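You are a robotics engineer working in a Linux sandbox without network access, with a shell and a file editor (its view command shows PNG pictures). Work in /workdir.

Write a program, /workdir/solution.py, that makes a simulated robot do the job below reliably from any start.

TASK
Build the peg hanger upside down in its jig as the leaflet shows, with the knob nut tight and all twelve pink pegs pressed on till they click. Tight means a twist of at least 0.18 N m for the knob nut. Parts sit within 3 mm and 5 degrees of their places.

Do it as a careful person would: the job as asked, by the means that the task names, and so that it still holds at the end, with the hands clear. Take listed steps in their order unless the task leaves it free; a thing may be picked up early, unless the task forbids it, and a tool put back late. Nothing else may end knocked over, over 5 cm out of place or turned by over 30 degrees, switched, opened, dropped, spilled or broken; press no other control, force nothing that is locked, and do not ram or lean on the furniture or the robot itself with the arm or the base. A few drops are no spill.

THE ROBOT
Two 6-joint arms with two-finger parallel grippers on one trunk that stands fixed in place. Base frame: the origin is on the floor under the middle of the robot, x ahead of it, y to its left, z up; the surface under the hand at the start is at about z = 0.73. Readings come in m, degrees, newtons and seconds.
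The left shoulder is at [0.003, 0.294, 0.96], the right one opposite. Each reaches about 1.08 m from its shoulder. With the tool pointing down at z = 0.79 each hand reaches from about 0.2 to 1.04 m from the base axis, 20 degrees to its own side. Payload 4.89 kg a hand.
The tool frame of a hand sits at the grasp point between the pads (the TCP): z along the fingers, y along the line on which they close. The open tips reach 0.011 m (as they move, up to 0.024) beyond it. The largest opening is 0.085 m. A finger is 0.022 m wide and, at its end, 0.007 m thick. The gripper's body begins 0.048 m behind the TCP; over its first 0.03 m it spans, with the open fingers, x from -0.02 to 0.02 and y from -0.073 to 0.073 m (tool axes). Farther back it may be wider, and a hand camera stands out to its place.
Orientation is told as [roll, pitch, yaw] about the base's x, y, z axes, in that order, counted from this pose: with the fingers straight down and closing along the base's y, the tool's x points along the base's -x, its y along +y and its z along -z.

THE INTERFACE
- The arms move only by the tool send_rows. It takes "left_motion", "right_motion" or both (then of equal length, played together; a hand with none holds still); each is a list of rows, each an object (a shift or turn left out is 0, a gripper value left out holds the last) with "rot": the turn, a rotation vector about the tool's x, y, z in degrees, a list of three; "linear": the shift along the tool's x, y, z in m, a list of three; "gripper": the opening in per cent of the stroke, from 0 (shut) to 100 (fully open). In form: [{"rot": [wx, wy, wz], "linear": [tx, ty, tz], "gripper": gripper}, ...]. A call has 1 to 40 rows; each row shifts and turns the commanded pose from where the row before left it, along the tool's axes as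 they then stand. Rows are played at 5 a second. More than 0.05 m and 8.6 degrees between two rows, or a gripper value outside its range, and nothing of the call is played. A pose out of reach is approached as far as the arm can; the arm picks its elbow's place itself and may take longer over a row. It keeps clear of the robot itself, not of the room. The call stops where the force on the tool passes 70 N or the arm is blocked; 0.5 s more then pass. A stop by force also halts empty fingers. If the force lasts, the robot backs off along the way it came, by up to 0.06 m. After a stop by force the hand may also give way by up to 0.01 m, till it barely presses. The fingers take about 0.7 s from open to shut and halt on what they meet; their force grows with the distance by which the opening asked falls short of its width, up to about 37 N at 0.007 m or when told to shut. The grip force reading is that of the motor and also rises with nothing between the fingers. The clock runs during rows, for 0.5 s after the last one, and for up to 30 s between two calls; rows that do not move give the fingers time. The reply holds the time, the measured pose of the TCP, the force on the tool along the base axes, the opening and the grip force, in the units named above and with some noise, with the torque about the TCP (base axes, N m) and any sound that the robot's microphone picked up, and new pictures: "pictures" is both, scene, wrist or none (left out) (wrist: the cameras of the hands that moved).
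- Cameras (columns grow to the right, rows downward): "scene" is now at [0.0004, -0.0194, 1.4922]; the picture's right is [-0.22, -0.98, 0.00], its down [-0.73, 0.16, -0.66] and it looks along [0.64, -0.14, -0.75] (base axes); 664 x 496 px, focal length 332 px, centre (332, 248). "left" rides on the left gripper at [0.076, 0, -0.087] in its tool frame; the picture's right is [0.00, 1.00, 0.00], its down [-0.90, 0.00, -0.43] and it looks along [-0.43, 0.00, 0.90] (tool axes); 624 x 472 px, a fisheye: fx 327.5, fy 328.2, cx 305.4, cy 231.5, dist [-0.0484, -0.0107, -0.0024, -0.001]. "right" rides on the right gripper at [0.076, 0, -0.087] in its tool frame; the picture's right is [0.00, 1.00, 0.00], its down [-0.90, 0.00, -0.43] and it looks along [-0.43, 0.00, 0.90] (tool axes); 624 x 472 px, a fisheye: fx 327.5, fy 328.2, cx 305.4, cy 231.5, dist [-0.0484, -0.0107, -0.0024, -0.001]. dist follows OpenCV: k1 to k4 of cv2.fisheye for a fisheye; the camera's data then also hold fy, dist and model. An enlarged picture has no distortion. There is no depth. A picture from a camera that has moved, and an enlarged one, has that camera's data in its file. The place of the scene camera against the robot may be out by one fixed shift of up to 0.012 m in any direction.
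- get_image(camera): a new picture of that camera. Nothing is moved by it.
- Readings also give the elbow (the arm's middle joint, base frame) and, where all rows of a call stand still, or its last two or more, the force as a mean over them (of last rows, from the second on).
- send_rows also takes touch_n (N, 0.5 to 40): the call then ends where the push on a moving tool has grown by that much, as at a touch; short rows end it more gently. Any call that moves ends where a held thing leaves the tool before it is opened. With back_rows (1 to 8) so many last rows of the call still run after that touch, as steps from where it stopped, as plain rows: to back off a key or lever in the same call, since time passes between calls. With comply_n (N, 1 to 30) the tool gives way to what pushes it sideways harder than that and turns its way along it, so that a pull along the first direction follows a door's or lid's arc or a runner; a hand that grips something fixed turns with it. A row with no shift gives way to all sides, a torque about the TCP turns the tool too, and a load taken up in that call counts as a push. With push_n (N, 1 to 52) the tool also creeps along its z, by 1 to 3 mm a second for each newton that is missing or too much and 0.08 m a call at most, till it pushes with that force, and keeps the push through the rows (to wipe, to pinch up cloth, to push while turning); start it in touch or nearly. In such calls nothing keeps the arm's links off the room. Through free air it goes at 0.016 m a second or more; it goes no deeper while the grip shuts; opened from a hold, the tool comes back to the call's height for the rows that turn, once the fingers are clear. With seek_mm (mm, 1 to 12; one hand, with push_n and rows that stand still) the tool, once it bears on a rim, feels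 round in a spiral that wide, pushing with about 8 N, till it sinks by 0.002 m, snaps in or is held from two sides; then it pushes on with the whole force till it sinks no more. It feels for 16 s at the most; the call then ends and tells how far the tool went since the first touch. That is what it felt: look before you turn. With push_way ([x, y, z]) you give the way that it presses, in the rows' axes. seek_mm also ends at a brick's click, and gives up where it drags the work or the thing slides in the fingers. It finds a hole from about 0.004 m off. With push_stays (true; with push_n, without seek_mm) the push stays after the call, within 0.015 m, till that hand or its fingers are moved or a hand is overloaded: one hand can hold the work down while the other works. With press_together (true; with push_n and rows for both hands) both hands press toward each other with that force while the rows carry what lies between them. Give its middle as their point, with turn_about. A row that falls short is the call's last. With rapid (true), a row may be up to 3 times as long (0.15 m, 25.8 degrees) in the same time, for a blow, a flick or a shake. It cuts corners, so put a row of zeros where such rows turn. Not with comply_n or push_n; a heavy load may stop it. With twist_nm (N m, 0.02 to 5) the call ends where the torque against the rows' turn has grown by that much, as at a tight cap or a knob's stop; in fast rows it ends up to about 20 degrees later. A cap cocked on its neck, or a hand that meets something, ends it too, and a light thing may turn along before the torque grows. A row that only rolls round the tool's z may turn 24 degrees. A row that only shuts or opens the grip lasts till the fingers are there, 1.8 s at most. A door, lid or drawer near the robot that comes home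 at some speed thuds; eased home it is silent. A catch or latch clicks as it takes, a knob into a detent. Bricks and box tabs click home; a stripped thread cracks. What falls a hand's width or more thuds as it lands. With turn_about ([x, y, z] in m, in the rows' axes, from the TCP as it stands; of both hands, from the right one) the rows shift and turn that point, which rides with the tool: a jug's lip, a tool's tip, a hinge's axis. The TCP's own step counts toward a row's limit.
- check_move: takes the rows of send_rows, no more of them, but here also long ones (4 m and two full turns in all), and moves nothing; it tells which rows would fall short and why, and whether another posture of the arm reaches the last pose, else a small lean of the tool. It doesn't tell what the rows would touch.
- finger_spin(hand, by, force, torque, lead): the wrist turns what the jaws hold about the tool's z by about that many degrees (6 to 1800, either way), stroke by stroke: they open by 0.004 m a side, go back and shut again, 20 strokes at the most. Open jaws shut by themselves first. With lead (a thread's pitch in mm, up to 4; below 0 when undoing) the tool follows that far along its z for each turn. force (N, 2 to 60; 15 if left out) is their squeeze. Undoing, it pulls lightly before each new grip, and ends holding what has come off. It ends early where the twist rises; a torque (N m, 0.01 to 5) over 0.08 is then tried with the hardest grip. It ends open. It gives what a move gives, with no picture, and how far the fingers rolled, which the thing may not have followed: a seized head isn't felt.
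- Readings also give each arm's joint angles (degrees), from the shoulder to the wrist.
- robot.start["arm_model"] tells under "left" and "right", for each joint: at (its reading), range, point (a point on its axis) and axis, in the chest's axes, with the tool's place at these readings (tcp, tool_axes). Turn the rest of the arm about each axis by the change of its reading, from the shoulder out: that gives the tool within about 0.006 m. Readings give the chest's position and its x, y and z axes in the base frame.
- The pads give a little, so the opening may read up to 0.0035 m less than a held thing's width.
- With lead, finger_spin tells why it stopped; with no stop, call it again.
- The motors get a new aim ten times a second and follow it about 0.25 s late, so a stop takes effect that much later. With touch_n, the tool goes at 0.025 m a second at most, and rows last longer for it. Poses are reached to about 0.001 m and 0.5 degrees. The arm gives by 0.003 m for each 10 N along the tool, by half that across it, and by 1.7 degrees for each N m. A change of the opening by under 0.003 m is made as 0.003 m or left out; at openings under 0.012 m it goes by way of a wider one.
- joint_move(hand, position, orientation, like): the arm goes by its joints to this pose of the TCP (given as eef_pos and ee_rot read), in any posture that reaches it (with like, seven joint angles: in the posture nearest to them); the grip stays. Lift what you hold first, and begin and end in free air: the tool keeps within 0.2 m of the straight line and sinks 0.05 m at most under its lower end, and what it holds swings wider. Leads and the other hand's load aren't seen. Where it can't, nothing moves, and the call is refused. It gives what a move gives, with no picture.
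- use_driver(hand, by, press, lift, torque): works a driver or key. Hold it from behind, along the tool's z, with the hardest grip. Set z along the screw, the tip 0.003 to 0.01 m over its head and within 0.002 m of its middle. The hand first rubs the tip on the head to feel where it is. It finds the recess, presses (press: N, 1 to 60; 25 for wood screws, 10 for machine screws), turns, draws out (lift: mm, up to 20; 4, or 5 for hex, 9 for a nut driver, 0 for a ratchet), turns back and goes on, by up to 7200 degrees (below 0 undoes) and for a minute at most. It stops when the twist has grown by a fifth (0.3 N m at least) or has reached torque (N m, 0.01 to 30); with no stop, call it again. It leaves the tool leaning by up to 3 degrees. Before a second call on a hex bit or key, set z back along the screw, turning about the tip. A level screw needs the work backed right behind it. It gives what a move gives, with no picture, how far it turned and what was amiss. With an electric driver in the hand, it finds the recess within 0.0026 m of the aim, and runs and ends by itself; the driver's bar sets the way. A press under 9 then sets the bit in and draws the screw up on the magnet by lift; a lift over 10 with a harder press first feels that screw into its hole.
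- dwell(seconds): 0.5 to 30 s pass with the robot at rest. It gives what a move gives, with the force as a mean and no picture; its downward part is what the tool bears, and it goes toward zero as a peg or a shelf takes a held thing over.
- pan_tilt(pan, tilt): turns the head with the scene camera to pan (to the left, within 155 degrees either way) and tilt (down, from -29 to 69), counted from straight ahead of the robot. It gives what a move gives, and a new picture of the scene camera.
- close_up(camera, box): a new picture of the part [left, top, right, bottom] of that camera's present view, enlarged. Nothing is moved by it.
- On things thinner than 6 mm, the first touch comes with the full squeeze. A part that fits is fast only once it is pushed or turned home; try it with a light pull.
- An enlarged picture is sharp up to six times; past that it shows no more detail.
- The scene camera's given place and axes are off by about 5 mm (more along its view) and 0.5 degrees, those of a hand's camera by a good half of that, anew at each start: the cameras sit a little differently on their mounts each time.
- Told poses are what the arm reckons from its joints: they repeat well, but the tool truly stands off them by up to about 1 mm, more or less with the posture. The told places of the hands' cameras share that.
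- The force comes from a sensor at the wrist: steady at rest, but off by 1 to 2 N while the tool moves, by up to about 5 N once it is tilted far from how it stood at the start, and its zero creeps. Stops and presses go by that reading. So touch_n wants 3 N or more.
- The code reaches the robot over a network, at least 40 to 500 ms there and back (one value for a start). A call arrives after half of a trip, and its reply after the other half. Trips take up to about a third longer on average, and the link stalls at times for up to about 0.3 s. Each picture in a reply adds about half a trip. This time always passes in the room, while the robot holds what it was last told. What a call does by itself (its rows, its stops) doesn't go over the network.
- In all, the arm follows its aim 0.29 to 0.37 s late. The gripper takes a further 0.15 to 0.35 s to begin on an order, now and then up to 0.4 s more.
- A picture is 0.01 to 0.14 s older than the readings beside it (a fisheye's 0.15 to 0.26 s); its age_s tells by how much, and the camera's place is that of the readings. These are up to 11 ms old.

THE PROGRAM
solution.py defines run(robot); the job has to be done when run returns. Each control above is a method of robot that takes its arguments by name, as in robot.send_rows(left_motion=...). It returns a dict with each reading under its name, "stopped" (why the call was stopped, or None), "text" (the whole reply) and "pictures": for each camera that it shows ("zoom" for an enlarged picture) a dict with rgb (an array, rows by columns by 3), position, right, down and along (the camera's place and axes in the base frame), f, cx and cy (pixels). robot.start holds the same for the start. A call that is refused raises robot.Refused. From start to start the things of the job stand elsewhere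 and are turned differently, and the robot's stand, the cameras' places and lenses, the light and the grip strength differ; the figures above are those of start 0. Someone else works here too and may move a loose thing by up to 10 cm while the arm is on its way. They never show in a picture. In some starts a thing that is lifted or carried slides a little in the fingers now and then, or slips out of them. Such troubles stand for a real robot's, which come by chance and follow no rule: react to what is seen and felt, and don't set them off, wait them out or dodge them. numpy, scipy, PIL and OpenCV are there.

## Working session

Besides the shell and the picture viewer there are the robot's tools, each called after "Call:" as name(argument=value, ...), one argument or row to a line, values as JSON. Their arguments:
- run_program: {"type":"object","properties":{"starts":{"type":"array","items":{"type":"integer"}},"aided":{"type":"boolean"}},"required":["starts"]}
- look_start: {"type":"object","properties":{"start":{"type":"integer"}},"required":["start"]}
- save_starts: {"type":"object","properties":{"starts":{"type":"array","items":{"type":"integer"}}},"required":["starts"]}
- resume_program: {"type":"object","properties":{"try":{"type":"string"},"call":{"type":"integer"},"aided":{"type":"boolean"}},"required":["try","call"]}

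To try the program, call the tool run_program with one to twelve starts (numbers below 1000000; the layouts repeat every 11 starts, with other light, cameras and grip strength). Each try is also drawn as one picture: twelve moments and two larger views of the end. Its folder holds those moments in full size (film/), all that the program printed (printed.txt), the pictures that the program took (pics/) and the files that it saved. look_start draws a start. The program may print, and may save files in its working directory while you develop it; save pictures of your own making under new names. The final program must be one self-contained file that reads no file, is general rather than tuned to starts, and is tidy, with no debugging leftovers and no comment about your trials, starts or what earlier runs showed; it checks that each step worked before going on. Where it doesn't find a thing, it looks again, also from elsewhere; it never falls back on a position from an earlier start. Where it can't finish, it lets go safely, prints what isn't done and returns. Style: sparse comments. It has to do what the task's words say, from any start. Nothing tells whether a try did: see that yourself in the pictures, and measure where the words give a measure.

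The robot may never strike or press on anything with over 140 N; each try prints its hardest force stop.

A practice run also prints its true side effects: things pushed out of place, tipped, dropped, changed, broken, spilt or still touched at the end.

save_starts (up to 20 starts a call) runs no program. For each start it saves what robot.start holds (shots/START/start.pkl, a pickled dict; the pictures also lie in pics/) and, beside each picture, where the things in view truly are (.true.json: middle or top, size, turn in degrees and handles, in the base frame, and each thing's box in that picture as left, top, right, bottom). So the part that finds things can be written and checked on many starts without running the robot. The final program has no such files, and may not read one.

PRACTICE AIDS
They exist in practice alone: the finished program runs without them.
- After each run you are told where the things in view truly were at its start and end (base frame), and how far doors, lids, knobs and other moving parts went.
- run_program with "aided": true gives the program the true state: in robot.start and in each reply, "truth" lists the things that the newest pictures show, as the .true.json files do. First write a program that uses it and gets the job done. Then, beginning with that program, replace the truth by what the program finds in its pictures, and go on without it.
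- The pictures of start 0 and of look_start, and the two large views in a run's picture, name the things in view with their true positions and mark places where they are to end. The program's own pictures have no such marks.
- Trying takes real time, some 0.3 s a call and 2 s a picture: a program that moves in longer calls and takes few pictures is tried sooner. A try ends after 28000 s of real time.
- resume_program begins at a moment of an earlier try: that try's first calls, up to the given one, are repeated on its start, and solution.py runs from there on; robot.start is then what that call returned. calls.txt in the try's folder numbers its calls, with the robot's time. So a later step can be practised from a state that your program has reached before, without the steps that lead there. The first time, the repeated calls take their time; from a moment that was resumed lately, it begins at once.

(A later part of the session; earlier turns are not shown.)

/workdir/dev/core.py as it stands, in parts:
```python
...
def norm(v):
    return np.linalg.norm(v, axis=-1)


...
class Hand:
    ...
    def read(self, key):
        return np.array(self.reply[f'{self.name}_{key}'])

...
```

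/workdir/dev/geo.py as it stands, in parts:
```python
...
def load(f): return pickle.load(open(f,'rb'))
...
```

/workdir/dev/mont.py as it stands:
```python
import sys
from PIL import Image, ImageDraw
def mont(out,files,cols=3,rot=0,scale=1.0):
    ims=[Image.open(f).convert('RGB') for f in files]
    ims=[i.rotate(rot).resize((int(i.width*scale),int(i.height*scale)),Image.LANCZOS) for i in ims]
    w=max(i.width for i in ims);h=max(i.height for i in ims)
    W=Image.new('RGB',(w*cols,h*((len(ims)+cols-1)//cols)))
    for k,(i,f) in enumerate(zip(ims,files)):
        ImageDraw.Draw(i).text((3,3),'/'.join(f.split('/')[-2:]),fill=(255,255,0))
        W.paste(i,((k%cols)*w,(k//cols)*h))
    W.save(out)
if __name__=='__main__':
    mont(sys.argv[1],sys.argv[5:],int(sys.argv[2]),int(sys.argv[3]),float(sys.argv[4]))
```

Call:
resume_program(
  try="011_start0",
  call=192,
  aided=true,
)

```text
start 0: the program ran to its end; ended at 638 s after 51 calls; force stops 0; side effects: none; picture: runs/012_start0/film.png
truly, at the start (base frame, m): hanger arm middle [0.394, 0.041, 0.739], turned -21.0 degrees; hanger arm middle [0.423, 0.141, 0.739], turned -8.0 degrees; hanger arm middle [0.435, 0.232, 0.739], turned 15.0 degrees; hanger arm middle [0.573, 0.032, 0.739], turned 8.0 degrees; hanger arm middle [0.686, 0.133, 0.739], turned 23.0 degrees; hanger arm middle [0.641, 0.224, 0.739], turned 19.0 degrees; hub cover middle [0.371, -0.33, 0.738], turned -73.0 degrees; knob nut middle [0.374, -0.518, 0.738], turned -118.0 degrees; hanger peg middle [0.5, -0.343, 0.771], turned -90.0 degrees; hanger peg middle [0.5, -0.389, 0.771], turned -90.0 degrees; hanger peg middle [0.5, -0.435, 0.771], turned -90.0 degrees; hanger peg middle [0.5, -0.481, 0.771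], turned -90.0 degrees; hanger peg middle [0.57, -0.343, 0.771], turned -90.0 degrees; hanger peg middle [0.57, -0.389, 0.771], turned -90.0 degrees; hanger peg middle [0.57, -0.435, 0.771], turned -90.0 degrees; hanger peg middle [0.57, -0.481, 0.771], turned -90.0 degrees
truly, at the end (base frame, m): hanger arm middle [0.519, -0.225, 0.819], turned -89.0 degrees; hanger arm middle [0.593, -0.183, 0.819], turned -29.0 degrees; hanger arm middle [0.446, -0.182, 0.819], turned -149.0 degrees; hanger arm middle [0.573, 0.032, 0.739], turned 8.0 degrees; hanger arm middle [0.446, -0.097, 0.819], turned 151.0 degrees; hanger arm middle [0.521, -0.055, 0.819], turned 90.0 degrees; hub cover middle [0.52, -0.139, 0.83], turned -71.0 degrees; knob nut middle [0.52, -0.14, 0.847], turned 163.0 degrees; hanger peg middle [0.519, -0.228, 0.853], turned -89.0 degrees; hanger peg middle [0.519, -0.054, 0.859], turned -90.0 degrees; hanger peg middle [0.5, -0.435, 0.771], turned -90.0 degrees; hanger peg middle [0.5, -0.481, 0.771], turned -90.0 degrees; hanger peg middle [0.596, -0.185, 0.853], turned -30.0 degrees; hanger peg middle [0.57, -0.389, 0.771], turned -90.0 degrees; hanger peg middle [0.57, -0.435, 0.771], turned -90.0 degrees; hanger peg middle [0.57, -0.481, 0.771], turned -90.0 degrees
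[('hub cover', -68.0, [0.52, -0.139, 0.83]), ('knob nut', -141.0, [0.52, -0.14, 0.847])]
[('hub cover', -68.0, [0.52, -0.139, 0.83]), ('knob nut', -141.0, [0.52, -0.14, 0.847])]
[ 0.1  -0.05  0.02]
0.0327 [('hub cover', -67.0, [0.52, -0.139, 0.83]), ('knob nut', -140.0, [0.52, -0.14, 0.847])]
57.3 0.13 [-0.93 -0.71  0.  ]  []
54.5 0.19 [-0.25 -1.07 -0.05] [('hub cover', -68.0, [0.52, -0.139, 0.83]), ('knob nut', -142.0, [0.52, -0.14, 0.847])] []
51.4 0.21 [-0.45 -0.93  0.14]  []
48.6 0.22 [ 0.   -1.12  0.17] [('hub cover', -68.0, [0.52, -0.139, 0.83]), ('knob nut', -147.0, [0.52, -0.14, 0.847])] []
45.7 0.26 [-0.05 -1.05  0.01]  []
42.6 0.28 [-0.14 -1.06  0.18] [('hub cover', -68.0, [0.52, -0.139, 0.83]), ('knob nut', -153.0, [0.52, -0.14, 0.847])] []
39.6 0.3 [-0.02 -0.75  0.22]  []
36.4 0.29 [-0.08 -0.92  0.25] [('hub cover', -68.0, [0.52, -0.139, 0.83]), ('knob nut', -159.0, [0.52, -0.14, 0.847])] []
33.7 0.34 [ 0.01 -1.17  0.17]  []
30.7 0.32 [-0.1  -1.44  0.2 ] [('hub cover', -69.0, [0.52, -0.139, 0.83]), ('knob nut', -164.0, [0.52, -0.14, 0.847])] []
27.7 0.33 [-0.27 -1.46 -0.01]  []
24.6 0.36 [-0.21 -1.21  0.37] [('hub cover', -69.0, [0.52, -0.139, 0.83]), ('knob nut', -170.0, [0.52, -0.14, 0.847])] []
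21.9 0.38 [ 0.06 -1.    0.1 ]  []
19.0 0.37 [-0.17 -1.27  0.21] [('hub cover', -69.0, [0.52, -0.139, 0.83]), ('knob nut', -175.0, [0.52, -0.14, 0.847])] []
16.0 0.39 [ 0.2  -1.16  0.31]  []
12.8 0.42 [-1.39  0.85  0.43] [('hub cover', -69.0, [0.52, -0.139, 0.83]), ('knob nut', 180.0, [0.52, -0.14, 0.847])] []
10.0 0.44 [0.41 2.01 0.15]  []
6.9 0.46 [-2.56  2.65  0.15] [('hub cover', -70.0, [0.52, -0.139, 0.83]), ('knob nut', 174.0, [0.52, -0.14, 0.847])] []
4.1 0.48 [-2.22  2.47  0.4 ]  []
1.0 0.51 [0.41 2.64 0.06] [('hub cover', -70.0, [0.52, -0.139, 0.83]), ('knob nut', 169.0, [0.52, -0.14, 0.847])] []
-2.0 0.52 [-1.74  2.4   0.14]  []
-4.7 0.56 [-1.86  2.47  0.42] [('hub cover', -70.0, [0.52, -0.139, 0.83]), ('knob nut', 164.0, [0.52, -0.14, 0.847])] []
-8.0 0.5 [-0.57  2.25  0.07]  []
-10.9 0.44 [-0.6   2.66  0.01] [('hub cover', -71.0, [0.52, -0.139, 0.83]), ('knob nut', 163.0, [0.52, -0.14, 0.847])] []
-14.4 0.37 [0.5  2.16 0.12]  []
-17.4 0.36 [-0.53  2.48  0.23] [('hub cover', -71.0, [0.52, -0.139, 0.83]), ('knob nut', 163.0, [0.52, -0.14, 0.847])] []
[('hub cover', -71.0, [0.52, -0.139, 0.83]), ('knob nut', 163.0, [0.52, -0.14, 0.847])]
[('hub cover', -71.0, [0.52, -0.139, 0.83]), ('knob nut', 163.0, [0.52, -0.14, 0.847])]
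```

View /workdir/runs/012_start0/film.png

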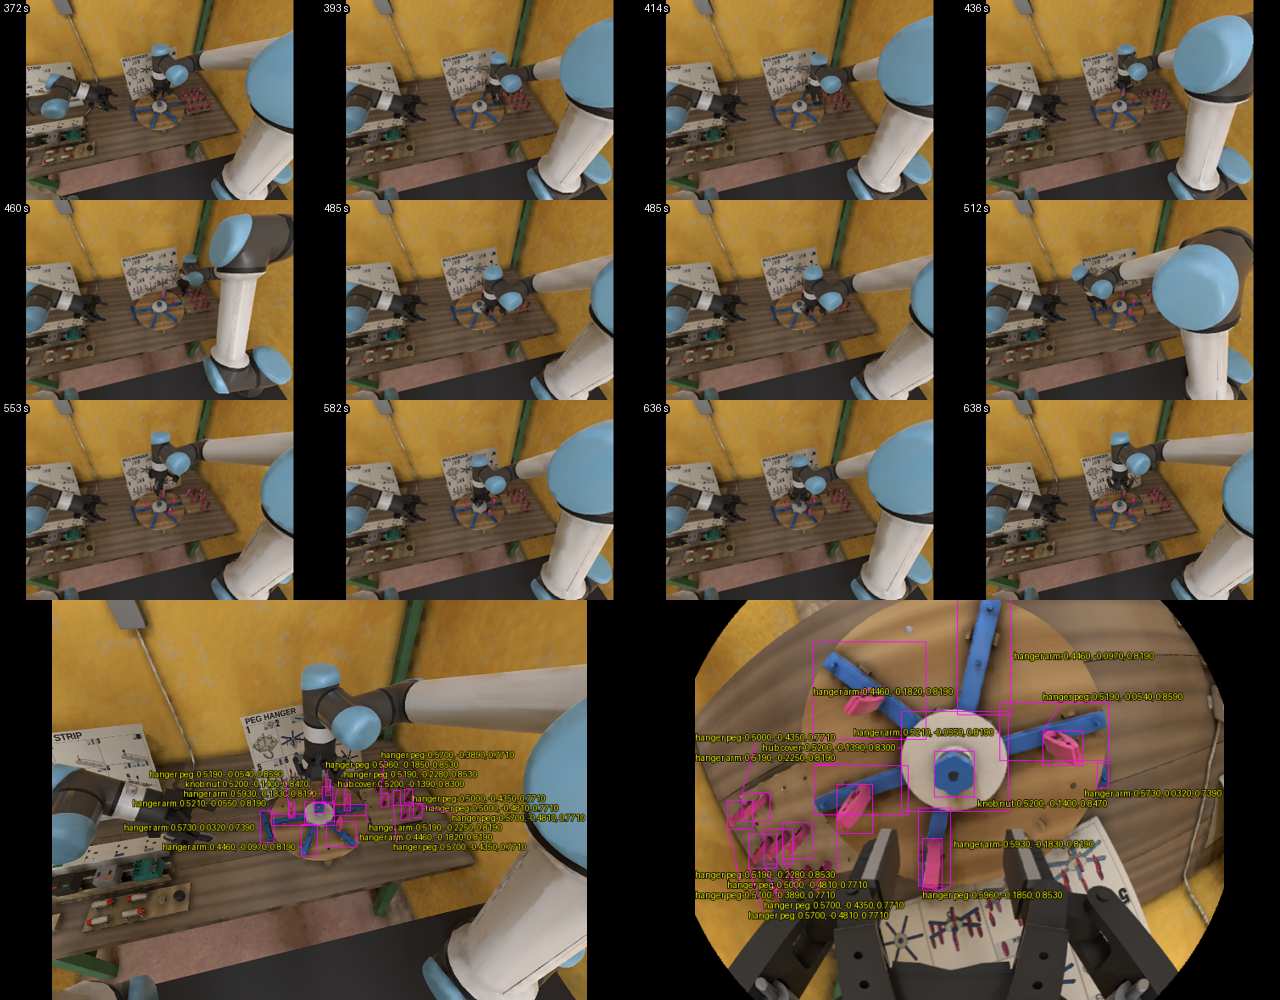

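```bash
cd /workdir; diff <(head -192 runs/011_start0/calls.txt) <(head -192 runs/012_start0/calls.txt) | head -20; ls runs/012_start0/pics | head -20; ls runs/012_start0/film
```

```text
120,192c120,192
< 120 391.1 s send_rows
< 121 392.5 s send_rows
< 122 394.1 s send_rows
< 123 395.8 s send_rows
< 124 397.4 s send_rows
< 125 399.1 s send_rows
< 126 400.7 s send_rows
< 127 402.3 s send_rows
< 128 404.0 s send_rows
< 129 405.6 s send_rows
< 130 407.2 s send_rows
< 131 408.9 s send_rows
< 132 410.5 s send_rows
< 133 412.2 s send_rows
< 134 413.8 s send_rows
< 135 415.5 s send_rows
< 136 416.9 s send_rows
< 137 417.1 s close_up
< 138 419.7 s send_rows
233_zoom.json
233_zoom.png
236_zoom.json
236_zoom.png
239_zoom.json
239_zoom.png
242_zoom.json
242_zoom.png
245_zoom.json
245_zoom.png
248_zoom.json
248_zoom.png
251_zoom.json
251_zoom.png
254_zoom.json
254_zoom.png
257_zoom.json
257_zoom.png
261_zoom.json
261_zoom.png
00_372s.png
01_393s.png
02_414s.png
03_436s.png
04_460s.png
05_485s.png
06_485s.png
07_512s.png
08_553s.png
09_582s.png
10_636s.png
11_638s.png
```

Call:
save_starts(
  starts=[11,12,13,14,15,16,17,18,19,20,21,22,23,24,25,26,27,28,29,30],
)

```text
shots/11: start.pkl, pics/000_scene.true.json, pics/000_right.true.json, pics/000_left.true.json
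shots/12: start.pkl, pics/000_scene.true.json, pics/000_right.true.json, pics/000_left.true.json
shots/13: start.pkl, pics/000_scene.true.json, pics/000_right.true.json, pics/000_left.true.json
shots/14: start.pkl, pics/000_scene.true.json, pics/000_right.true.json, pics/000_left.true.json
shots/15: start.pkl, pics/000_scene.true.json, pics/000_right.true.json, pics/000_left.true.json
shots/16: start.pkl, pics/000_scene.true.json, pics/000_right.true.json, pics/000_left.true.json
shots/17: start.pkl, pics/000_scene.true.json, pics/000_right.true.json, pics/000_left.true.json
shots/18: start.pkl, pics/000_scene.true.json, pics/000_right.true.json, pics/000_left.true.json
shots/19: start.pkl, pics/000_scene.true.json, pics/000_right.true.json, pics/000_left.true.json
shots/20: start.pkl, pics/000_scene.true.json, pics/000_right.true.json, pics/000_left.true.json
shots/21: start.pkl, pics/000_scene.true.json, pics/000_right.true.json, pics/000_left.true.json
shots/22: start.pkl, pics/000_scene.true.json, pics/000_right.true.json, pics/000_left.true.json
shots/23: start.pkl, pics/000_scene.true.json, pics/000_right.true.json, pics/000_left.true.json
shots/24: start.pkl, pics/000_scene.true.json, pics/000_right.true.json, pics/000_left.true.json
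shots/25: start.pkl, pics/000_scene.true.json, pics/000_right.true.json, pics/000_left.true.json
shots/26: start.pkl, pics/000_scene.true.json, pics/000_right.true.json, pics/000_left.true.json
shots/27: start.pkl, pics/000_scene.true.json, pics/000_right.true.json, pics/000_left.true.json
shots/28: start.pkl, pics/000_scene.true.json, pics/000_right.true.json, pics/000_left.true.json
shots/29: start.pkl, pics/000_scene.true.json, pics/000_right.true.json, pics/000_left.true.json
shots/30: start.pkl, pics/000_scene.true.json, pics/000_right.true.json, pics/000_left.true.json
```

```bash
cd /workdir; cat dev/cal1.py; cat dev/e2.py; python3 - <<'EOF'
import json,numpy as np
for s in range(11):
    seen={}
    for c in ('scene','left','right'):
        for t in json.load(open(f'shots/{s}/pics/000_{c}.true.json'))['things']: seen[tuple(t['centre'])]=t
    H=np.array([.52,-.14])+(np.array([.05,-.05]) if s==4 else 0)
    out=[]
    for t in seen.values():
        c=np.array(t['centre'][:2])-H
        if 'arm' in t['name']:
            d=np.array([np.cos(np.radians(t['yaw'])),np.sin(np.radians(t['yaw']))])
            m=min(np.linalg.norm(c+u*d) for u in np.linspace(-.065,.065,27))
            if m<.225: out.append('arm c%.3f min%.3f'%(np.linalg.norm(c),m))
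        if 'cover' in t['name']: out.append('cover %.3f'%np.linalg.norm(c))
    print(s,out)
EOF
```

```text
from geo import *
from scipy.spatial.transform import Rotation as Rot
from scipy.optimize import least_squares
from scipy import ndimage as ni
np.set_printoptions(precision=3,suppress=True,linewidth=160)
def corr(p,c):
    q=dict(p);A=axes(p);u,_,v=np.linalg.svd(A);A=u@v
    q['position']=p['position']+A@c[:3];A=A@Rot.from_rotvec(c[3:6]).as_matrix()
    q['right'],q['down'],q['along']=A.T
    if len(c)>6: q['f']=p['f']*(1+c[6])
    return q
def edges(p,H,yaw,reach,a=0.0428):
    g=ni.gaussian_filter(p['rgb'].astype(float).mean(2),0.7)
    out=[]
    for k in range(6):
        t=yaw+k*np.pi/3;n=np.array([np.cos(t),np.sin(t),0]);e=np.array([-n[1],n[0],0])
        s=np.linspace(-.021,.021,22);d=np.arange(-reach,reach,0.00005)
        P=H+(a+d)[None,:,None]*n+s[:,None,None]*e
        uv=proj(p,P);I=ni.map_coordinates(g,[uv[...,1],uv[...,0]],order=1)
        V=np.minimum(np.roll(I,14,1),np.roll(I,-14,1))-I;V[:,:14]=0;V[:,-14:]=0
        j=V.argmax(1)
        for i in range(len(s)):
            if V[i,j[i]]>0.2*I[i,j[i]]:
                jj=np.arange(j[i]-10,j[i]+11);w=np.maximum(I[i,j[i]]+V[i,j[i]]*0.6-I[i,jj],0)
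                out.append((k,*((uv[i,jj]*w[:,None]).sum(0)/w.sum())))
    return np.array(out)
def res(p,E,H,yaw,a):
    P=onz(p,E[:,1:],H[2]);t=yaw+E[:,0]*np.pi/3
    return ((P[:,0]-H[0])*np.cos(t)+(P[:,1]-H[1])*np.sin(t)-a)*1000
if __name__=='__main__':
  for h in('right','left'):
    ps=[load(f'../runs/004_start0/cal_{h}_{i}.pkl') for i in range(14)];Es=[]
    for p in ps:
        x=np.array([.52,-.14,.81,np.pi/6])
        for reach in(0.005,0.002,0.0015):
            E=edges(p,x[:3],x[3],reach)
            s=least_squares(lambda x:res(p,E,x[:3],x[3],.0428),x,loss='cauchy',f_scale=0.3 if reach>.004 else .05,x_scale=0.001);x=s.x
        E=E[abs(s.fun)<.15];Es.append(E)
    for use,name in((range(14),'all'),([0,1,2,3,4,5,6,7,8,9,10,13],'notilt')):
      for fa in (0,1,2):
        f=lambda x:np.concatenate([res(corr(ps[i],x[5:]),Es[i],x[:3],x[3],x[4]) for i in use]+[[x[7]*30,(x[4]-.0428)*(1e6 if fa==1 else 0),x[11]*(0 if fa==2 else 1e5)]])
        s=least_squares(f,np.r_[.52,-.14,.81,np.pi/6,.0428,np.zeros(7)],x_scale=.001);X=s.x
        print(h,name,X[:3]*1000,np.degrees(X[3]).round(2),(X[4]*1000).round(3),X[5:8]*1000,np.degrees(X[8:11]),X[11].round(4),'rms',s.fun.std().round(3))
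        if name=='all' and fa==0: X0=X
    for p,E in zip(ps,Es):
        q=corr(p,X0[5:]);s=least_squares(lambda x:res(q,E,x[:3],x[3],X0[4]),X0[:4],x_scale=.001)
        print(len(E),(s.x[:3]-X0[:3])*1000,np.degrees(s.x[3]).round(2),s.fun.std().round(3))
    pickle.dump(X0,open(f'cal0_{h}.pkl','wb'))
    R0=np.diag([-1.,1,-1]);o=[]
    for p in ps:
        R=Rot.from_euler('xyz',p['read'][h+'_ee_rot'],degrees=True).as_matrix()@R0
        o.append(np.r_[R.T@(p['position']-p['read'][h+'_eef_pos'])*1000,R.T@p['along']*1000,R.T@p['right']*1000])
    print(np.mean(o,0),np.std(o,0))
def run(robot):
    g=Rig(robot)
    H=np.array([0.52,-0.14,0.81])
    g.go('left',[0.45,0.25,1.05],ori())
    for h,park in (('right',[0.45,-0.45,1.05]),('left',[0.45,0.25,1.05])):
        g.go(h,H+[0,0,0.12],ori())
        for i in range(3): g.go(h,H+[0,0,0.12],ori())
        g.call('dwell',seconds=1); g.show(h,'dwell')
        for i in range(3): g.call('send_rows',**{h+'_motion':[{}]}); g.show(h,'still')
        for i in range(4): g.call('send_rows',**{h+'_motion':[{'linear':[0,0.0002,0]}]}); g.show(h,'+0.2y')
        for i in range(4): g.call('send_rows',**{h+'_motion':[{'linear':[0,-0.0002,0]}]}); g.show(h,'-0.2y')
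        for i in range(3): g.call('send_rows',**{h+'_motion':[{'linear':[-0.001,0,0]}]}); g.show(h,'+1x')
        for i in range(3): g.call('send_rows',**{h+'_motion':[{'linear':[0.001,0,0]}]}); g.show(h,'-1x')
        V=[(0,0,0,0,.08),(60,0,0,0,.08),(120,0,0,0,.08),(120,0,0,0,.2),(0,0,0,0,.2),(-120,0,0,0,.2),(-120,0,0,0,.08),(-60,0,0,0,.08),(0,0,.06,0,.08),(0,0,.03,.06,.08),(0,0,.03,-.06,.08),(0,25,.04,0,.08),(0,-20,-.03,0,.08),(0,0,0,0,.08)]
        for i,(yaw,pitch,dx,dy,dz) in enumerate(V):
            g.go(h,H+[dx,dy,dz],ori(yaw,pitch),still=2)
            g.zat(h,H,0.058,f'cal_{h}_{i}')
        g.shot(h,f'full_{h}')
        g.go(h,park,ori())
0 ['arm c0.221 min0.171', 'arm c0.180 min0.163', 'cover 0.241']
1 ['arm c0.171 min0.167', 'arm c0.264 min0.207', 'cover 0.206']
2 ['arm c0.191 min0.168', 'arm c0.246 min0.205', 'cover 0.237']
3 ['arm c0.225 min0.190', 'arm c0.250 min0.208', 'cover 0.201']
4 ['arm c0.167 min0.167', 'arm c0.246 min0.210', 'cover 0.219']
5 ['arm c0.190 min0.172', 'arm c0.242 min0.218', 'arm c0.231 min0.177', 'cover 0.258']
6 ['arm c0.187 min0.144', 'arm c0.235 min0.201', 'cover 0.253']
7 ['arm c0.228 min0.205', 'arm c0.213 min0.213', 'cover 0.197']
8 ['arm c0.233 min0.213', 'arm c0.244 min0.196', 'cover 0.252']
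9 ['arm c0.228 min0.195', 'arm c0.214 min0.199', 'cover 0.209']
10 ['arm c0.203 min0.167', 'arm c0.228 min0.217', 'cover 0.283']
```

```bash
cd /workdir; python3 dev/mont.py v/m.png 5 0 0.48 $(for i in $(seq 11 30); do echo shots/$i/pics/000_scene.png; done); python3 - <<'EOF'
import pickle,json
for s in range(31):
    d=pickle.load(open(f'shots/{s}/start.pkl','rb'))
    p=d['pictures']['right']
    nut=[t['centre'] for c in('scene','right') for t in json.load(open(f'shots/{s}/pics/000_{c}.true.json'))['things'] if 'nut' in t['name']][:1]
    print(s,d['left_eef_pos'],d['right_eef_pos'],d['head pan, tilt'],round(p['f'],1),p['cx'],nut)
EOF
```

```text
0 [0.5582, 0.0453, 1.0871] [0.5335, -0.4341, 1.066] [-12.7, 48.7] 327.5 305.4 [[0.374, -0.518, 0.738]]
1 [0.5592, 0.0389, 1.0897] [0.4126, -0.3794, 1.1347] [-13.9, 55.6] 327.5 305.4 [[0.435, -0.49, 0.738]]
2 [0.4742, -0.0027, 1.1318] [0.4326, -0.3558, 1.1264] [-9.7, 56.7] 327.5 305.4 [[0.43, -0.486, 0.738]]
3 [0.474, 0.018, 1.1233] [0.4627, -0.316, 1.0649] [-12.4, 55.2] 327.5 305.4 [[0.34, -0.497, 0.738]]
4 [0.5598, 0.0244, 1.0445] [0.5134, -0.4417, 1.136] [-15.4, 53.7] 327.5 305.4 [[0.441, -0.516, 0.738]]
5 [0.5509, 0.1035, 1.0514] [0.4014, -0.3917, 1.0897] [-9.5, 55.8] 327.5 305.4 [[0.396, -0.451, 0.738]]
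6 [0.5531, 0.0891, 1.1001] [0.5205, -0.4357, 1.0652] [-9.3, 56.2] 327.5 305.4 [[0.377, -0.457, 0.738]]
7 [0.4743, 0.0114, 1.1433] [0.4958, -0.438, 1.0531] [-8.8, 55.2] 327.5 305.4 [[0.339, -0.472, 0.738]]
8 [0.5598, 0.019, 1.078] [0.4472, -0.3377, 1.0583] [-15.2, 56.6] 327.5 305.4 [[0.386, -0.491, 0.738]]
9 [0.5529, 0.093, 1.0382] [0.3993, -0.3934, 1.0929] [-12.4, 56.1] 327.5 305.4 [[0.43, -0.425, 0.738]]
10 [0.5539, 0.0857, 1.0919] [0.4027, -0.3899, 1.1236] [-15.2, 55.9] 327.5 305.4 [[0.442, -0.495, 0.738]]
11 [0.5496, 0.1108, 1.0613] [0.4859, -0.4368, 1.0942] [-14.0, 54.9] 327.5 305.4 [[0.374, -0.518, 0.738]]
12 [0.5562, 0.0676, 1.0732] [0.4118, -0.3801, 1.1092] [-13.4, 55.0] 327.5 305.4 [[0.435, -0.49, 0.738]]
13 [0.5516, 0.0971, 1.1196] [0.4207, -0.3713, 1.0697] [-10.2, 56.1] 327.5 305.4 [[0.43, -0.486, 0.738]]
14 [0.5576, 0.0561, 1.0508] [0.4461, -0.3388, 1.0861] [-12.5, 56.0] 327.5 305.4 [[0.34, -0.497, 0.738]]
15 [0.4741, -0.0042, 1.1394] [0.4103, -0.3821, 1.0429] [-16.3, 53.4] 327.5 305.4 [[0.441, -0.516, 0.738]]
16 [0.5551, 0.0731, 1.0663] [0.4274, -0.4374, 1.1345] [-12.8, 56.1] 327.5 305.4 [[0.396, -0.451, 0.738]]
17 [0.5594, 0.0294, 1.0363] [0.4064, -0.4337, 1.1071] [-17.0, 55.3] 327.5 305.4 [[0.377, -0.457, 0.738]]
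18 [0.5567, 0.0627, 1.1003] [0.435, -0.3541, 1.0765] [-17.9, 56.7] 327.5 305.4 [[0.339, -0.472, 0.738]]
19 [0.5607, 0.0058, 1.0783] [0.4389, -0.3498, 1.1277] [-15.0, 57.4] 327.5 305.4 [[0.386, -0.491, 0.738]]
20 [0.5556, 0.0736, 1.0929] [0.6008, -0.416, 1.0811] [-13.2, 55.2] 327.5 305.4 [[0.43, -0.425, 0.738]]
21 [0.4673, 0.0799, 1.1344] [0.4678, -0.378, 1.0346] [-12.2, 55.3] 327.5 305.4 [[0.442, -0.495, 0.738]]
22 [0.552, 0.0973, 1.1322] [0.4334, -0.3549, 1.0925] [-15.2, 55.3] 327.5 305.4 [[0.374, -0.518, 0.738]]
23 [0.5979, 0.1257, 1.0456] [0.5086, -0.342, 1.058] [-13.6, 55.0] 327.5 305.4 [[0.435, -0.49, 0.738]]
24 [0.474, 0.0207, 1.0983] [0.4712, -0.3603, 1.1277] [-9.4, 56.5] 327.5 305.4 [[0.43, -0.486, 0.738]]
25 [0.4737, 0.017, 1.1318] [0.4147, -0.3772, 1.1263] [-11.8, 56.0] 327.5 305.4 [[0.34, -0.497, 0.738]]
26 [0.4738, -0.0226, 1.1095] [0.3816, -0.4102, 1.1253] [-11.5, 52.8] 327.5 305.4 [[0.441, -0.516, 0.738]]
27 [0.5534, 0.0896, 1.0956] [0.4502, -0.3341, 1.0483] [-12.3, 56.3] 327.5 305.4 [[0.396, -0.451, 0.738]]
28 [0.5524, 0.0928, 1.0518] [0.521, -0.4076, 1.1134] [-5.3, 55.2] 327.5 305.4 [[0.377, -0.457, 0.738]]
29 [0.4737, 0.026, 1.1251] [0.408, -0.3846, 1.1406] [-3.5, 46.7] 327.5 305.4 [[0.339, -0.472, 0.738]]
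30 [0.5567, 0.0693, 1.073] [0.4323, -0.4147, 1.143] [-14.5, 55.7] 327.5 305.4 [[0.386, -0.491, 0.738]]
```

View /workdir/v/m.png

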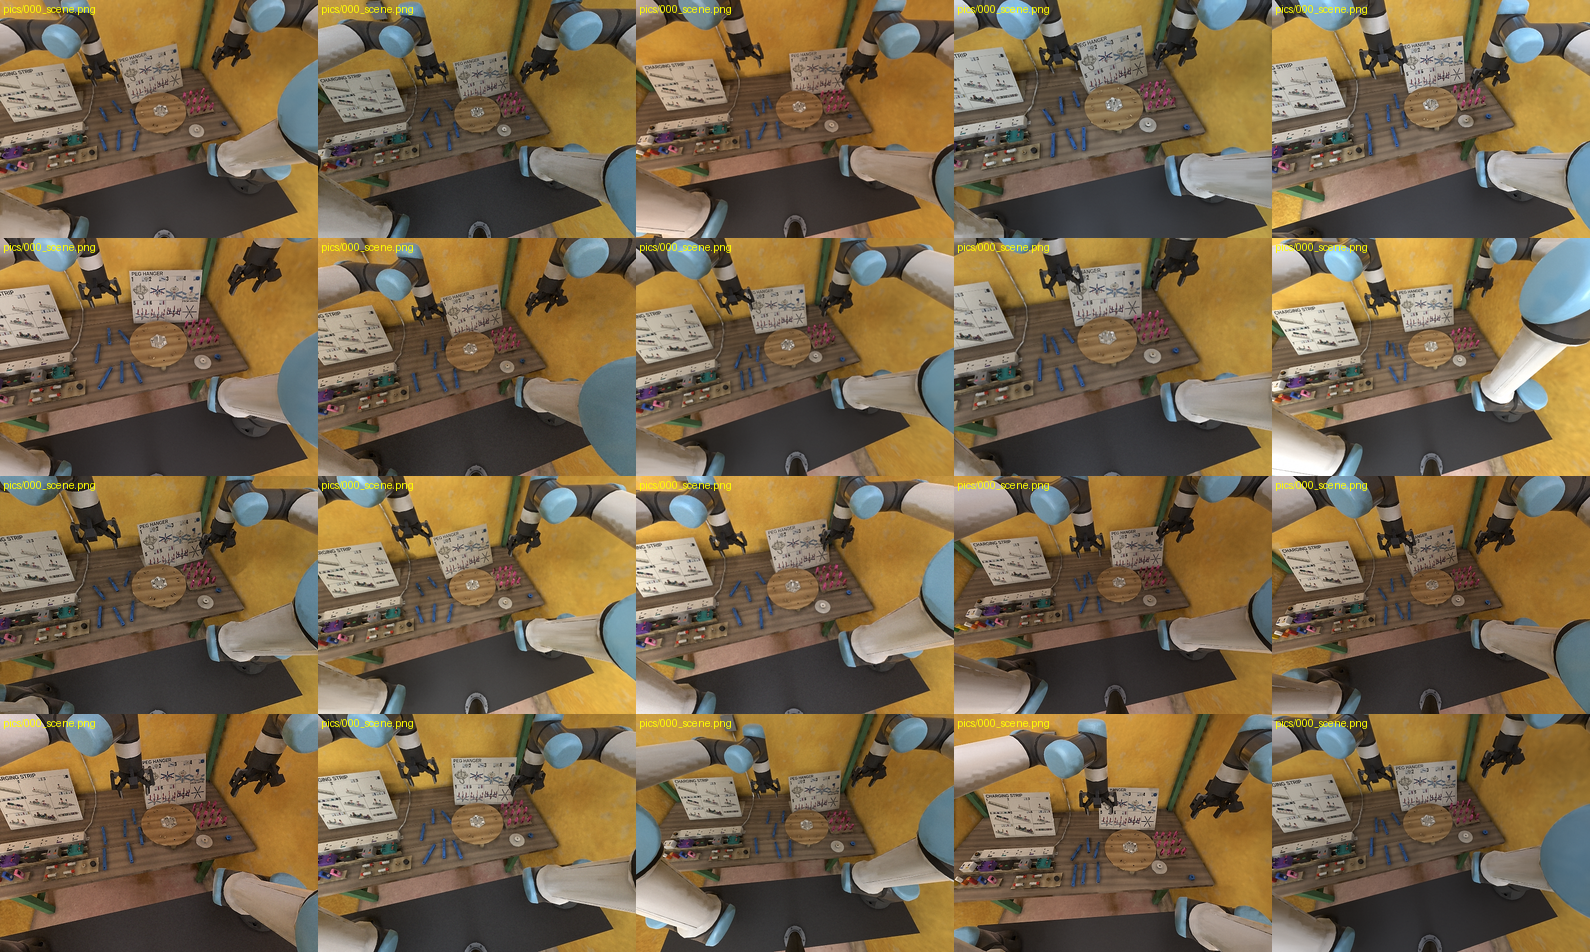

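```bash
mkdir -p /workdir/src; cd /workdir/src; cat > a_math.py <<'EOF'
"""Builds the peg hanger in its jig: six arms, the cover, the knob nut, the inner pegs, the outer pegs."""
from functools import cached_property, lru_cache
from itertools import product

import cv2
import numpy as np
from scipy import ndimage
from scipy.optimize import least_squares
from scipy.spatial import ConvexHull
from scipy.spatial.transform import Rotation

MM = 0.001
X, Y, Z = np.eye(3)
DOWN = np.diag([-1.0, 1.0, -1.0, 1.0])


class Setback(Exception):
    """A step did not work; it may be tried again."""


class Stuck(Exception):
    """The job cannot be finished."""


# Poses are 4 x 4 matrices, lengths metres, angles degrees.

def shift(x, y=None, z=None):
    T = np.eye(4)
    T[:3, 3] = x if y is None else (x, y, z)
    return T


def turn(axis, degrees=1.0):
    T = np.eye(4)
    T[:3, :3] = cv2.Rodrigues(np.radians(np.asarray(axis, float) * degrees))[0]
    return T


def raised(T, height):
    return shift(0, 0, height) @ T


def inv(T):
    return np.linalg.inv(T)


def apply(T, points):
    return np.asarray(points, float) @ T[:3, :3].T + T[:3, 3]


def norm(v):
    return np.linalg.norm(v, axis=-1)


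def unit(v):
    return v / np.maximum(norm(v), 1e-12)[..., None]


def rotvec(T):
    return Rotation.from_matrix(T[:3, :3]).as_rotvec(degrees=True)


def wrap(angle, period=360.0):
    return (angle + period / 2) % period - period / 2


def bearing(v):
    return np.degrees(np.arctan2(v[1], v[0]))


def heading(angle):
    return turn(Z, angle)[:3, 0]


def angle_between(a, b):
    return np.degrees(np.arccos(np.clip(unit(a) @ unit(b), -1, 1)))


def swing(a, b):
    """The rotation vector of the least turn from direction a to direction b."""
    return unit(np.cross(a, b)) * angle_between(a, b)


def tilt(T):
    return angle_between(T[:3, 2], Z)


def upright(place, yaw=0.0):
    return shift(place) @ turn(Z, yaw)


def tool_pose(place, yaw=0.0, lean=(0, 0, 0)):
    return shift(place) @ turn(lean) @ turn(Z, yaw) @ DOWN


def lean_and_yaw(T):
    lean = swing(-Z, T[:3, 2])
    return lean, bearing(-(turn(-lean) @ T)[:, 0])


EOF
cat > b_shapes.py <<'EOF'
# Shapes are given in millimetres.

class Solid:
    """The convex hull of some points."""

    def __init__(self, points):
        self.hull = ConvexHull(np.asarray(points, float) * MM)
        self.corners = self.hull.points[self.hull.vertices]
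        self.planes = np.unique(self.hull.equations.round(7), axis=0)
        self.low, self.high = self.corners.min(0), self.corners.max(0)

    def heights(self, points):
        return points @ self.planes[:, :3].T + self.planes[:, 3]

    def touches(self, points, margin):
        near = points[((points > self.low - margin) & (points < self.high + margin)).all(1)]
        return bool((self.heights(near) < margin).all(1).any())

    def hides(self, points, eye, margin, start=0.0):
        here, there = self.heights(points) - margin, self.heights(eye) - margin
        crossing = here / (here - there + 1e-15)
        enter = np.where(there < here, crossing, start).max(1, initial=start)
        return enter < np.where(there >= here, crossing, 1).min(1, initial=1)

    def skin(self, spacing):
        points = [self.corners]
        for a, b, c in self.hull.points[self.hull.simplices]:
            count = int(1.5 * max(norm(a - b), norm(b - c), norm(c - a)) / spacing) + 1
            i, j = np.triu_indices(count + 1)
            points.append(a + (np.outer(j - i, b - a) + np.outer(i, c - a)) / count)
        points = np.vstack(points)
        return points[np.unique(np.round(points / spacing), axis=0, return_index=True)[1]]

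    def edges(self):
        """Samples of the edges: point, direction and the normals of the two faces."""
        normals = self.hull.equations[:, :3]
        for i, neighbours in enumerate(self.hull.neighbors):
            for j in neighbours[(neighbours > i) & (normals[neighbours] @ normals[i] < 0.9999)]:
                a, b = self.hull.points[np.intersect1d(self.hull.simplices[i], self.hull.simplices[j])]
                count = max(1, round(norm(b - a) / (1.5 * MM)))
                for s in (np.arange(count) + 0.5) / count:
                    yield a + s * (b - a), unit(b - a), normals[i], normals[j]


def lathe(*profile, x=0, y=0, sides=24):
    return Solid([heading(360 * k / sides) * radius + (x, y, z) for radius, z in profile for k in range(sides)])


def loft(*profile):
    return Solid([corner for x, y, z in profile for corner in product((-x, x), (-y, y), [z])])


def box(xs, ys, zs):
    return Solid(list(product(xs, ys, zs)))


def rim(radius, x, z, normal):
    return [((heading(a) * radius + (x, 0, z)) * MM, heading(a + 90), normal, normal) for a in range(0, 360, 12)]


class Shape:
    def __init__(self, *solids, rims=(), colour=None):
        self.solids, self.rims, self.colour = solids, rims, colour
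        self.corners = np.vstack([solid.corners for solid in solids])
        self.centre = (self.corners.min(0) + self.corners.max(0)) / 2
        self.radius = norm(self.corners - self.centre).max()

    @cached_property
    def skin(self):
        return np.vstack([solid.skin(np.clip(norm(solid.high - solid.low) / 9, 5 * MM, 10 * MM))
                          for solid in self.solids])

    @cached_property
    def edges(self):
        return np.array([edge for solid in self.solids for edge in solid.edges()] + list(self.rims)).swapaxes(0, 1)

    def seen_edges(self, eye):
        """Points of the edges seen from the eye, their outward normals, and which lie on the outline."""
        points, along, first, second = self.edges
        facing = [((eye - points) * normal).sum(1) > 0 for normal in (first, second)]
        flatness = (first * second).sum(1)
        outline = facing[0] != facing[1]
        seen = np.flatnonzero(outline | (facing[0] & ((flatness < 0.6) | (flatness == 1))))
        for solid in self.solids:
            seen = seen[~solid.hides(points[seen], eye, -0.05 * MM)]
            outline[seen] &= ~solid.hides(points[seen], eye, -0.05 * MM, start=-1)
        normals = unit(np.cross(along[seen], eye - points[seen]))
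        normals *= np.where((normals * (first + second)[seen]).sum(1) < 0, -1, 1)[:, None]
        return points[seen], normals, outline[seen]


class Kind(Shape):
    """A kind of part. Its origin is the middle of its underside.

    holds: grip points (x, z), each with the bearing of the closing line, the width and a cost
    depth: how far the finger tips reach past a grip point
    rests: turns that lay it on its other sides
    period: the turn about z after which it looks the same
    entry: how far it slides onto its pin
    """

    def __init__(self, name, *solids, holds, depth, rests, period, entry, **looks):
        super().__init__(*solids, **looks)
        self.name, self.period, self.depth, self.entry = name, period, depth * MM, entry * MM
        self.holds = [(np.array([x, 0, z]) * MM, way, width * MM, cost) for x, z, way, width, cost in holds]
        self.rests = [turn(rest) for rest in rests]


ARM = Kind('arm', loft((63.8, 6.8, 0), (65, 8, 1.2), (65, 8, 10.8), (63.8, 6.8, 12)),
           *(lathe((2.5, 12), (2.5, 16.5), (1.5, 18), x=x, sides=12) for x in (3, 53)),
           rims=rim(3.4, -57, 12, Z) + rim(3.4, -57, 0, -Z), colour='blue',
           holds=[(x, 6, 90, 16, abs(x + 12) / 4) for x in (-12, -32, 10, -52, 30, 52)],
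           depth=4, rests=[90 * X, -90 * X, 180 * X], period=360, entry=11)
COVER = Kind('cover', lathe((46, 0), (46, 3.5), sides=72), lathe((16, 3.5), (16, 17), sides=36),
             rims=rim(4.5, 0, 17, Z) + rim(4.5, 0, 0, -Z), colour='white',
             holds=[(0, 10, way, 31, 0) for way in range(0, 180, 15)],
             depth=4, rests=[180 * X], period=0, entry=29)
NUT = Kind('knob nut', lathe((16.8, 4), (16.8, 16), sides=6), lathe((12, 0), (12, 4)),
           rims=rim(4.2, 0, 16, Z) + rim(4.2, 0, 0, -Z), colour='blue',
           holds=[(0, 7, way, 33.5, 0) for way in range(0, 180, 15)],
           depth=5, rests=[90 * X, 180 * X], period=60, entry=4.5)
PEG = Kind('peg', loft((8, 6, 9.5), (8, 6, 28), (7.6, 6, 36), (6.3, 6, 48), (5, 6, 55), (3.2, 6, 62)),
           lathe((7, 0), (7, 7), (4.5, 11)), rims=rim(2.8, 0, 0, -Z), colour='pink',
           holds=[(0, 36, 90, 12, 0), (0, 48, 90, 12, 10), (0, 24, 0, 16, 25), (0, 34, 0, 16, 30)],
           depth=18, rests=[90 * X, 90 * Y], period=180, entry=6)
HUB = Shape(Solid([heading(a) * 48.5 + z * Z for a in range(30, 360, 60) for z in (0, -0.05)]), colour='white')


def tip_reach(opening):
    return np.sqrt(0.0575 ** 2 - (opening / 2 - 0.0055) ** 2) - 0.033


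@lru_cache(None)
def gripper(opening):
    half, tip = opening / 2 / MM, tip_reach(opening) / MM
    pad = [(x, y, z) for x, z in ((8.5, 0), (11, -2.5), (11, -37.5)) for y in (0, 7.5)]
    back = [(7.5, 7, -5), (7.5, 13, -6), (14, 31, -49), (14, 27, -56), (14, 2, -50), (11, 1, -38)]
    links = [(20, half + 3, tip - 42), (20, half + 13, tip - 42), (14, half + 31, tip - 50),
             (14, 63 + half / 5, -62 - half / 2), (20, 38, -90), (20, 8, -78)]
    finger = [np.add(pad, (0, half, tip)), np.add(back, (0, half, tip)), np.array(links)]
    return Shape(*(Solid(np.vstack([piece * (1, side, 1), piece * (-1, side, 1)]))
                   for piece in finger for side in (1, -1)),
                 loft((16, 18, -62), (21, 42, -82), (21, 42, -100)), lathe((39, -87), (42, -200), sides=12),
                 Solid([(x, y, z) for x, z in ((60, -94), (90, -80), (104, -108), (30, -145), (30, -115))
                        for y in (-22, 22)]),
                 box((-57, -28), (-21, 21), (-125, -73)))


class Thing:
    def __init__(self, shape, pose):
        self.shape, self.pose = shape, pose

    @property
    def centre(self):
        return apply(self.pose, self.shape.centre)

    @property
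    def skin(self):
        return apply(self.pose, self.shape.skin)

    def local(self, points):
        return (points - self.pose[:3, 3]) @ self.pose[:3, :3]

    def touches(self, points, margin):
        local = self.local(points)
        return any(solid.touches(local, margin) for solid in self.shape.solids)


def collides(points, things, margin):
    low, high = points.min(0), points.max(0)
    return any(norm(np.clip(thing.centre, low, high) - thing.centre) < thing.shape.radius + margin
               and thing.touches(points, margin) for thing in things)


def hidden(points, eye, things, margin=0.7 * MM):
    result, rays = np.zeros(len(points), bool), unit(points - eye)
    for thing in things:
        near = norm(np.cross(rays, thing.centre - eye)) < thing.shape.radius + margin
        for solid in thing.shape.solids if near.any() else ():
            result[near] |= solid.hides(thing.local(points[near]), thing.local(eye), margin, start=0.015)
    return result


EOF
cat > c_vision.py <<'EOF'
# Seeing

TINTS = {'blue': (-1, 0, 1), 'pink': (1, -2, 1), 'white': (0, 0, 1)}


class View:
    """A picture, the pose of its camera (x right, y down, z along) and the gripper that shows in it."""

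    def __init__(self, picture, pose=None, blockers=()):
        self.rgb, self.blockers = picture['rgb'], list(blockers)
        self.size = np.array(self.rgb.shape[1::-1])
        self.focal = np.array([picture['f'], picture.get('fy', picture['f'])])
        self.centre = np.array([picture['cx'], picture['cy']]) - 0.5
        self.dist = picture.get('dist')
        if pose is None:
            pose = shift(picture['position'])
            axes = np.array([picture['right'], picture['down'], picture['along']]).T
            pose[:3, :3] = Rotation.from_matrix(axes).as_matrix()
        self.pose, self.eye = pose, pose[:3, 3]

    @cached_property
    def levels(self):
        return np.log(cv2.GaussianBlur(self.rgb.astype(np.float32), (0, 0), 0.8) + 12)

    def project(self, points):
        c = (points - self.eye) @ self.pose[:3, :3]
        if self.dist is None:
            scale = 1 / np.maximum(c[..., 2], 1e-3)
        else:
            r = np.maximum(norm(c[..., :2]), 1e-9)
            theta = np.minimum(np.arctan2(r, c[..., 2]), 1.4)
            scale = theta * np.polyval([*self.dist[::-1], 1.0], theta ** 2) / r
        return c[..., :2] * scale[..., None] * self.focal + self.centre

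    def sample(self, grid):
        """Logarithmic colours at a two-dimensional array of points."""
        return cv2.remap(self.levels, self.project(grid).astype(np.float32), None, cv2.INTER_LINEAR,
                         borderMode=cv2.BORDER_REPLICATE)

    def frames(self, points):
        pixels = self.project(points)
        return (((pixels > 2) & (pixels < self.size - 3)).all(-1)
                & (angle_between(points - self.eye, self.pose[:3, 2]) < 57))

    def shows(self, points, things=()):
        return self.frames(points) & ~hidden(points, self.eye, [*self.blockers, *things])


def edges_in(view, shape, pose, things):
    points, normals, outline = shape.seen_edges(apply(inv(pose), view.eye))
    points, normals = apply(pose, points), normals @ pose[:3, :3].T
    keep = view.shows(points, things)
    return points[keep], normals[keep], outline[keep]


def edge_offsets(view, points, normals, reach, tint=None):
    """How far along each normal the picture has an edge (with a tint: where that ends), and how clear it is."""
    if not len(points):
        return np.zeros(0), np.zeros(0)
    pixel = norm(points.mean(0) - view.eye) / view.focal[0]
    reach = max(reach, 1.5 * pixel)
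    steps, blur = np.linspace(-1.5, 1.5, 61), max(reach / 8, 0.5 * pixel)
    slope = ndimage.gaussian_filter1d(view.sample(points[:, None] + normals[:, None] * steps[:, None] * reach),
                                      blur / reach * 20, axis=1, order=1, mode='nearest')
    response = norm(slope) if tint is None else np.maximum(-slope @ tint, 0)
    response *= 2.5 * np.hypot(blur, 1.2 * pixel) / reach * 20
    peaks = response * (response == ndimage.maximum_filter1d(response, 3, axis=1))
    best = np.clip((np.sqrt(peaks) * np.maximum(1 - 0.6 * steps ** 2, 0)).argmax(1), 1, 59)
    before, peak, after = (response[np.arange(len(best)), best + k] for k in (-1, 0, 1))
    fraction = np.clip((after - before) / (2 * (2 * peak - before - after) + 1e-9), -0.5, 0.5)
    return (steps[best] + fraction / 20) * reach, np.clip((peak - 0.06) / 0.3, 0, 1) * (best > 1)


def fit(shape, pose, views, slack, reach, things=(), frame=np.eye(4)):
    """Moves a shape onto its edges in the views; slack is its play in mm and degrees on the frame's axes."""
    basis = np.kron(np.eye(2), frame[:3, :3]) * np.r_[np.multiply(slack[:3], MM), np.radians(slack[3:])]
    total = np.zeros(6)
    stages = [(r * MM, TINTS[shape.colour]) for r in (20, 14, 10, 7, 7, 5, 4, 3, 2) if r * MM <= reach]
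    for span, tint in stages + [(r * MM, None) for r in (1.5, 1.2, 0.8, 0.6)]:
        rows, offsets, weights = [], [], []
        centre = apply(pose, shape.centre)
        for view in views:
            points, normals, outline = edges_in(view, shape, pose, things)
            if tint:
                points, normals = points[outline], normals[outline]
            offset, weight = edge_offsets(view, points, normals, span, tint)
            rows.append(np.c_[normals, np.cross(points - centre, normals)] @ basis)
            offsets.append(offset)
            weights.append(weight)
        rows, offsets, weights = np.vstack(rows), np.concatenate(offsets), np.concatenate(weights)
        step = np.zeros(6)
        for scale in span * np.array([1, 0.5, 0.3, 0.3]):
            trust = 0.2 * weights / (scale ** 2 + (offsets - rows @ step) ** 2)
            step = np.linalg.solve((rows.T * trust) @ rows + np.eye(6), (rows.T * trust) @ offsets - total)
        total, move = total + step, basis @ step
        pose = shift(centre + move[:3]) @ turn(np.degrees(move[3:])) @ shift(-centre) @ pose
    return pose


def agreement(shape, pose, views, things=()):
    """From 0 to 1: how well the views show the shape at that pose."""
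    sharp, coloured = [0.0] * 4, [0.0] * 2
    for view in views:
        points, normals, outline = edges_in(view, shape, pose, things)
        if outline.any():
            tolerance = 0.35 * MM + 0.7 * norm(points.mean(0) - view.eye) / view.focal[0]
            offsets, weights = edge_offsets(view, points, normals, 1.5 * tolerance)
            sharp.extend(np.sqrt(weights) * np.exp(-0.5 * (offsets / tolerance) ** 2))
            across = np.array([[-1], [1]]) * (1.5 * MM + tolerance)
            tints = view.sample(points[outline, None] + normals[outline, None] * across) @ TINTS[shape.colour]
            coloured.extend(np.clip((tints[:, 0] - tints[:, 1]) / 0.3, -1, 1))
    return float(np.sqrt(np.mean(sharp) * max(np.mean(coloured), 0)))


def best_fit(shape, guesses, views, slack, reach, things=(), frame=np.eye(4)):
    poses = [fit(shape, guess, views, slack, reach, things, frame) for guess in guesses]
    return max(((agreement(shape, pose, views, things), pose) for pose in poses), key=lambda pair: pair[0])


EOF
cat > ../dev/lib.py <<'EOF'
import glob,pickle,sys,time,json,os
from PIL import Image
for f in sorted(glob.glob('/workdir/src/[a-y]_*.py')): exec(compile(open(f).read(),f,'exec'))
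np.set_printoptions(precision=2,suppress=True,linewidth=200)
M0={}
for h,t,w in(('right',[0.033,0.383,1.045],[-0.269,0.33,-0.119]),('left',[3.709,-1.661,1.397],[0.062,0.299,-0.496])):
    M0[h]=shift(np.array([76,0,-87])*MM+np.array(t)*MM)@turn(w)@turn(Y,-25.5)@turn(Z,90)
def old(name,hand,opening):
    d=pickle.load(open('/workdir/runs/'+name+'.pkl','rb'));d['rgb']=np.array(Image.open('/workdir/runs/'+name+'.png'))
    tool=d['pose']@inv(M0[hand]);v=View(d,d['pose'],[Thing(gripper(opening),tool)]);v.tool=tool;return v
def draw(v,items,things=(),text='',img=None,k=1):
    img=cv2.resize(v.rgb,None,fx=k,fy=k,interpolation=cv2.INTER_CUBIC) if img is None else img
    for shape,pose in items:
        p,n,o=edges_in(v,shape,pose,things)
        for q,oo in zip((v.project(p)+.5)*k-.5,o): cv2.circle(img,tuple(int(round(c*16)) for c in q),14,(0,255,0) if oo else (255,255,0),-1,cv2.LINE_AA,4)
    if text: cv2.putText(img,text,(4,18),0,.6,(255,255,255),2)
    return img
def sheet(imgs,cols=3,scale=1.0,out='/workdir/v/m.png'):
    imgs=[cv2.resize(i,None,fx=scale,fy=scale,interpolation=cv2.INTER_AREA) for i in imgs]
    h=max(i.shape[0] for i in imgs);w=max(i.shape[1] for i in imgs)
    W=np.zeros((h*((len(imgs)+cols-1)//cols),w*cols,3),np.uint8)
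    for k,i in enumerate(imgs): W[k//cols*h:k//cols*h+i.shape[0],k%cols*w:k%cols*w+i.shape[1]]=i
    Image.fromarray(W).save(out)
def show(T): return '%s %s'%(T[:3,3]*1000,Rotation.from_matrix(T[:3,:3]).as_euler('xyz',degrees=True))
EOF
cd ../dev; cat > t1.py <<'EOF'
from lib import *
ims=[]
for n,w,yaw in (('grip_f0.03',.03,90),('grip_f0.05',.05,90),('grip_s',.05,0)):
    v=old('009_start0/'+n,'left',.085)
    ims.append(draw(v,[(gripper(w),tool_pose([.5196,-.1398,.8897],yaw))])[::-1,::-1])
for n,h,w in (('011_start0/peg2_2','right',.012),('011_start0/peg3_4','right',.034),('010_start0/nut3','right',.0333)):
    v=old(n,h,w);v.blockers=[];ims.append(draw(v,[(gripper(w),v.tool)]))
sheet(ims,3,.85)
EOF
python3 t1.py
```

```text
(no output)
```

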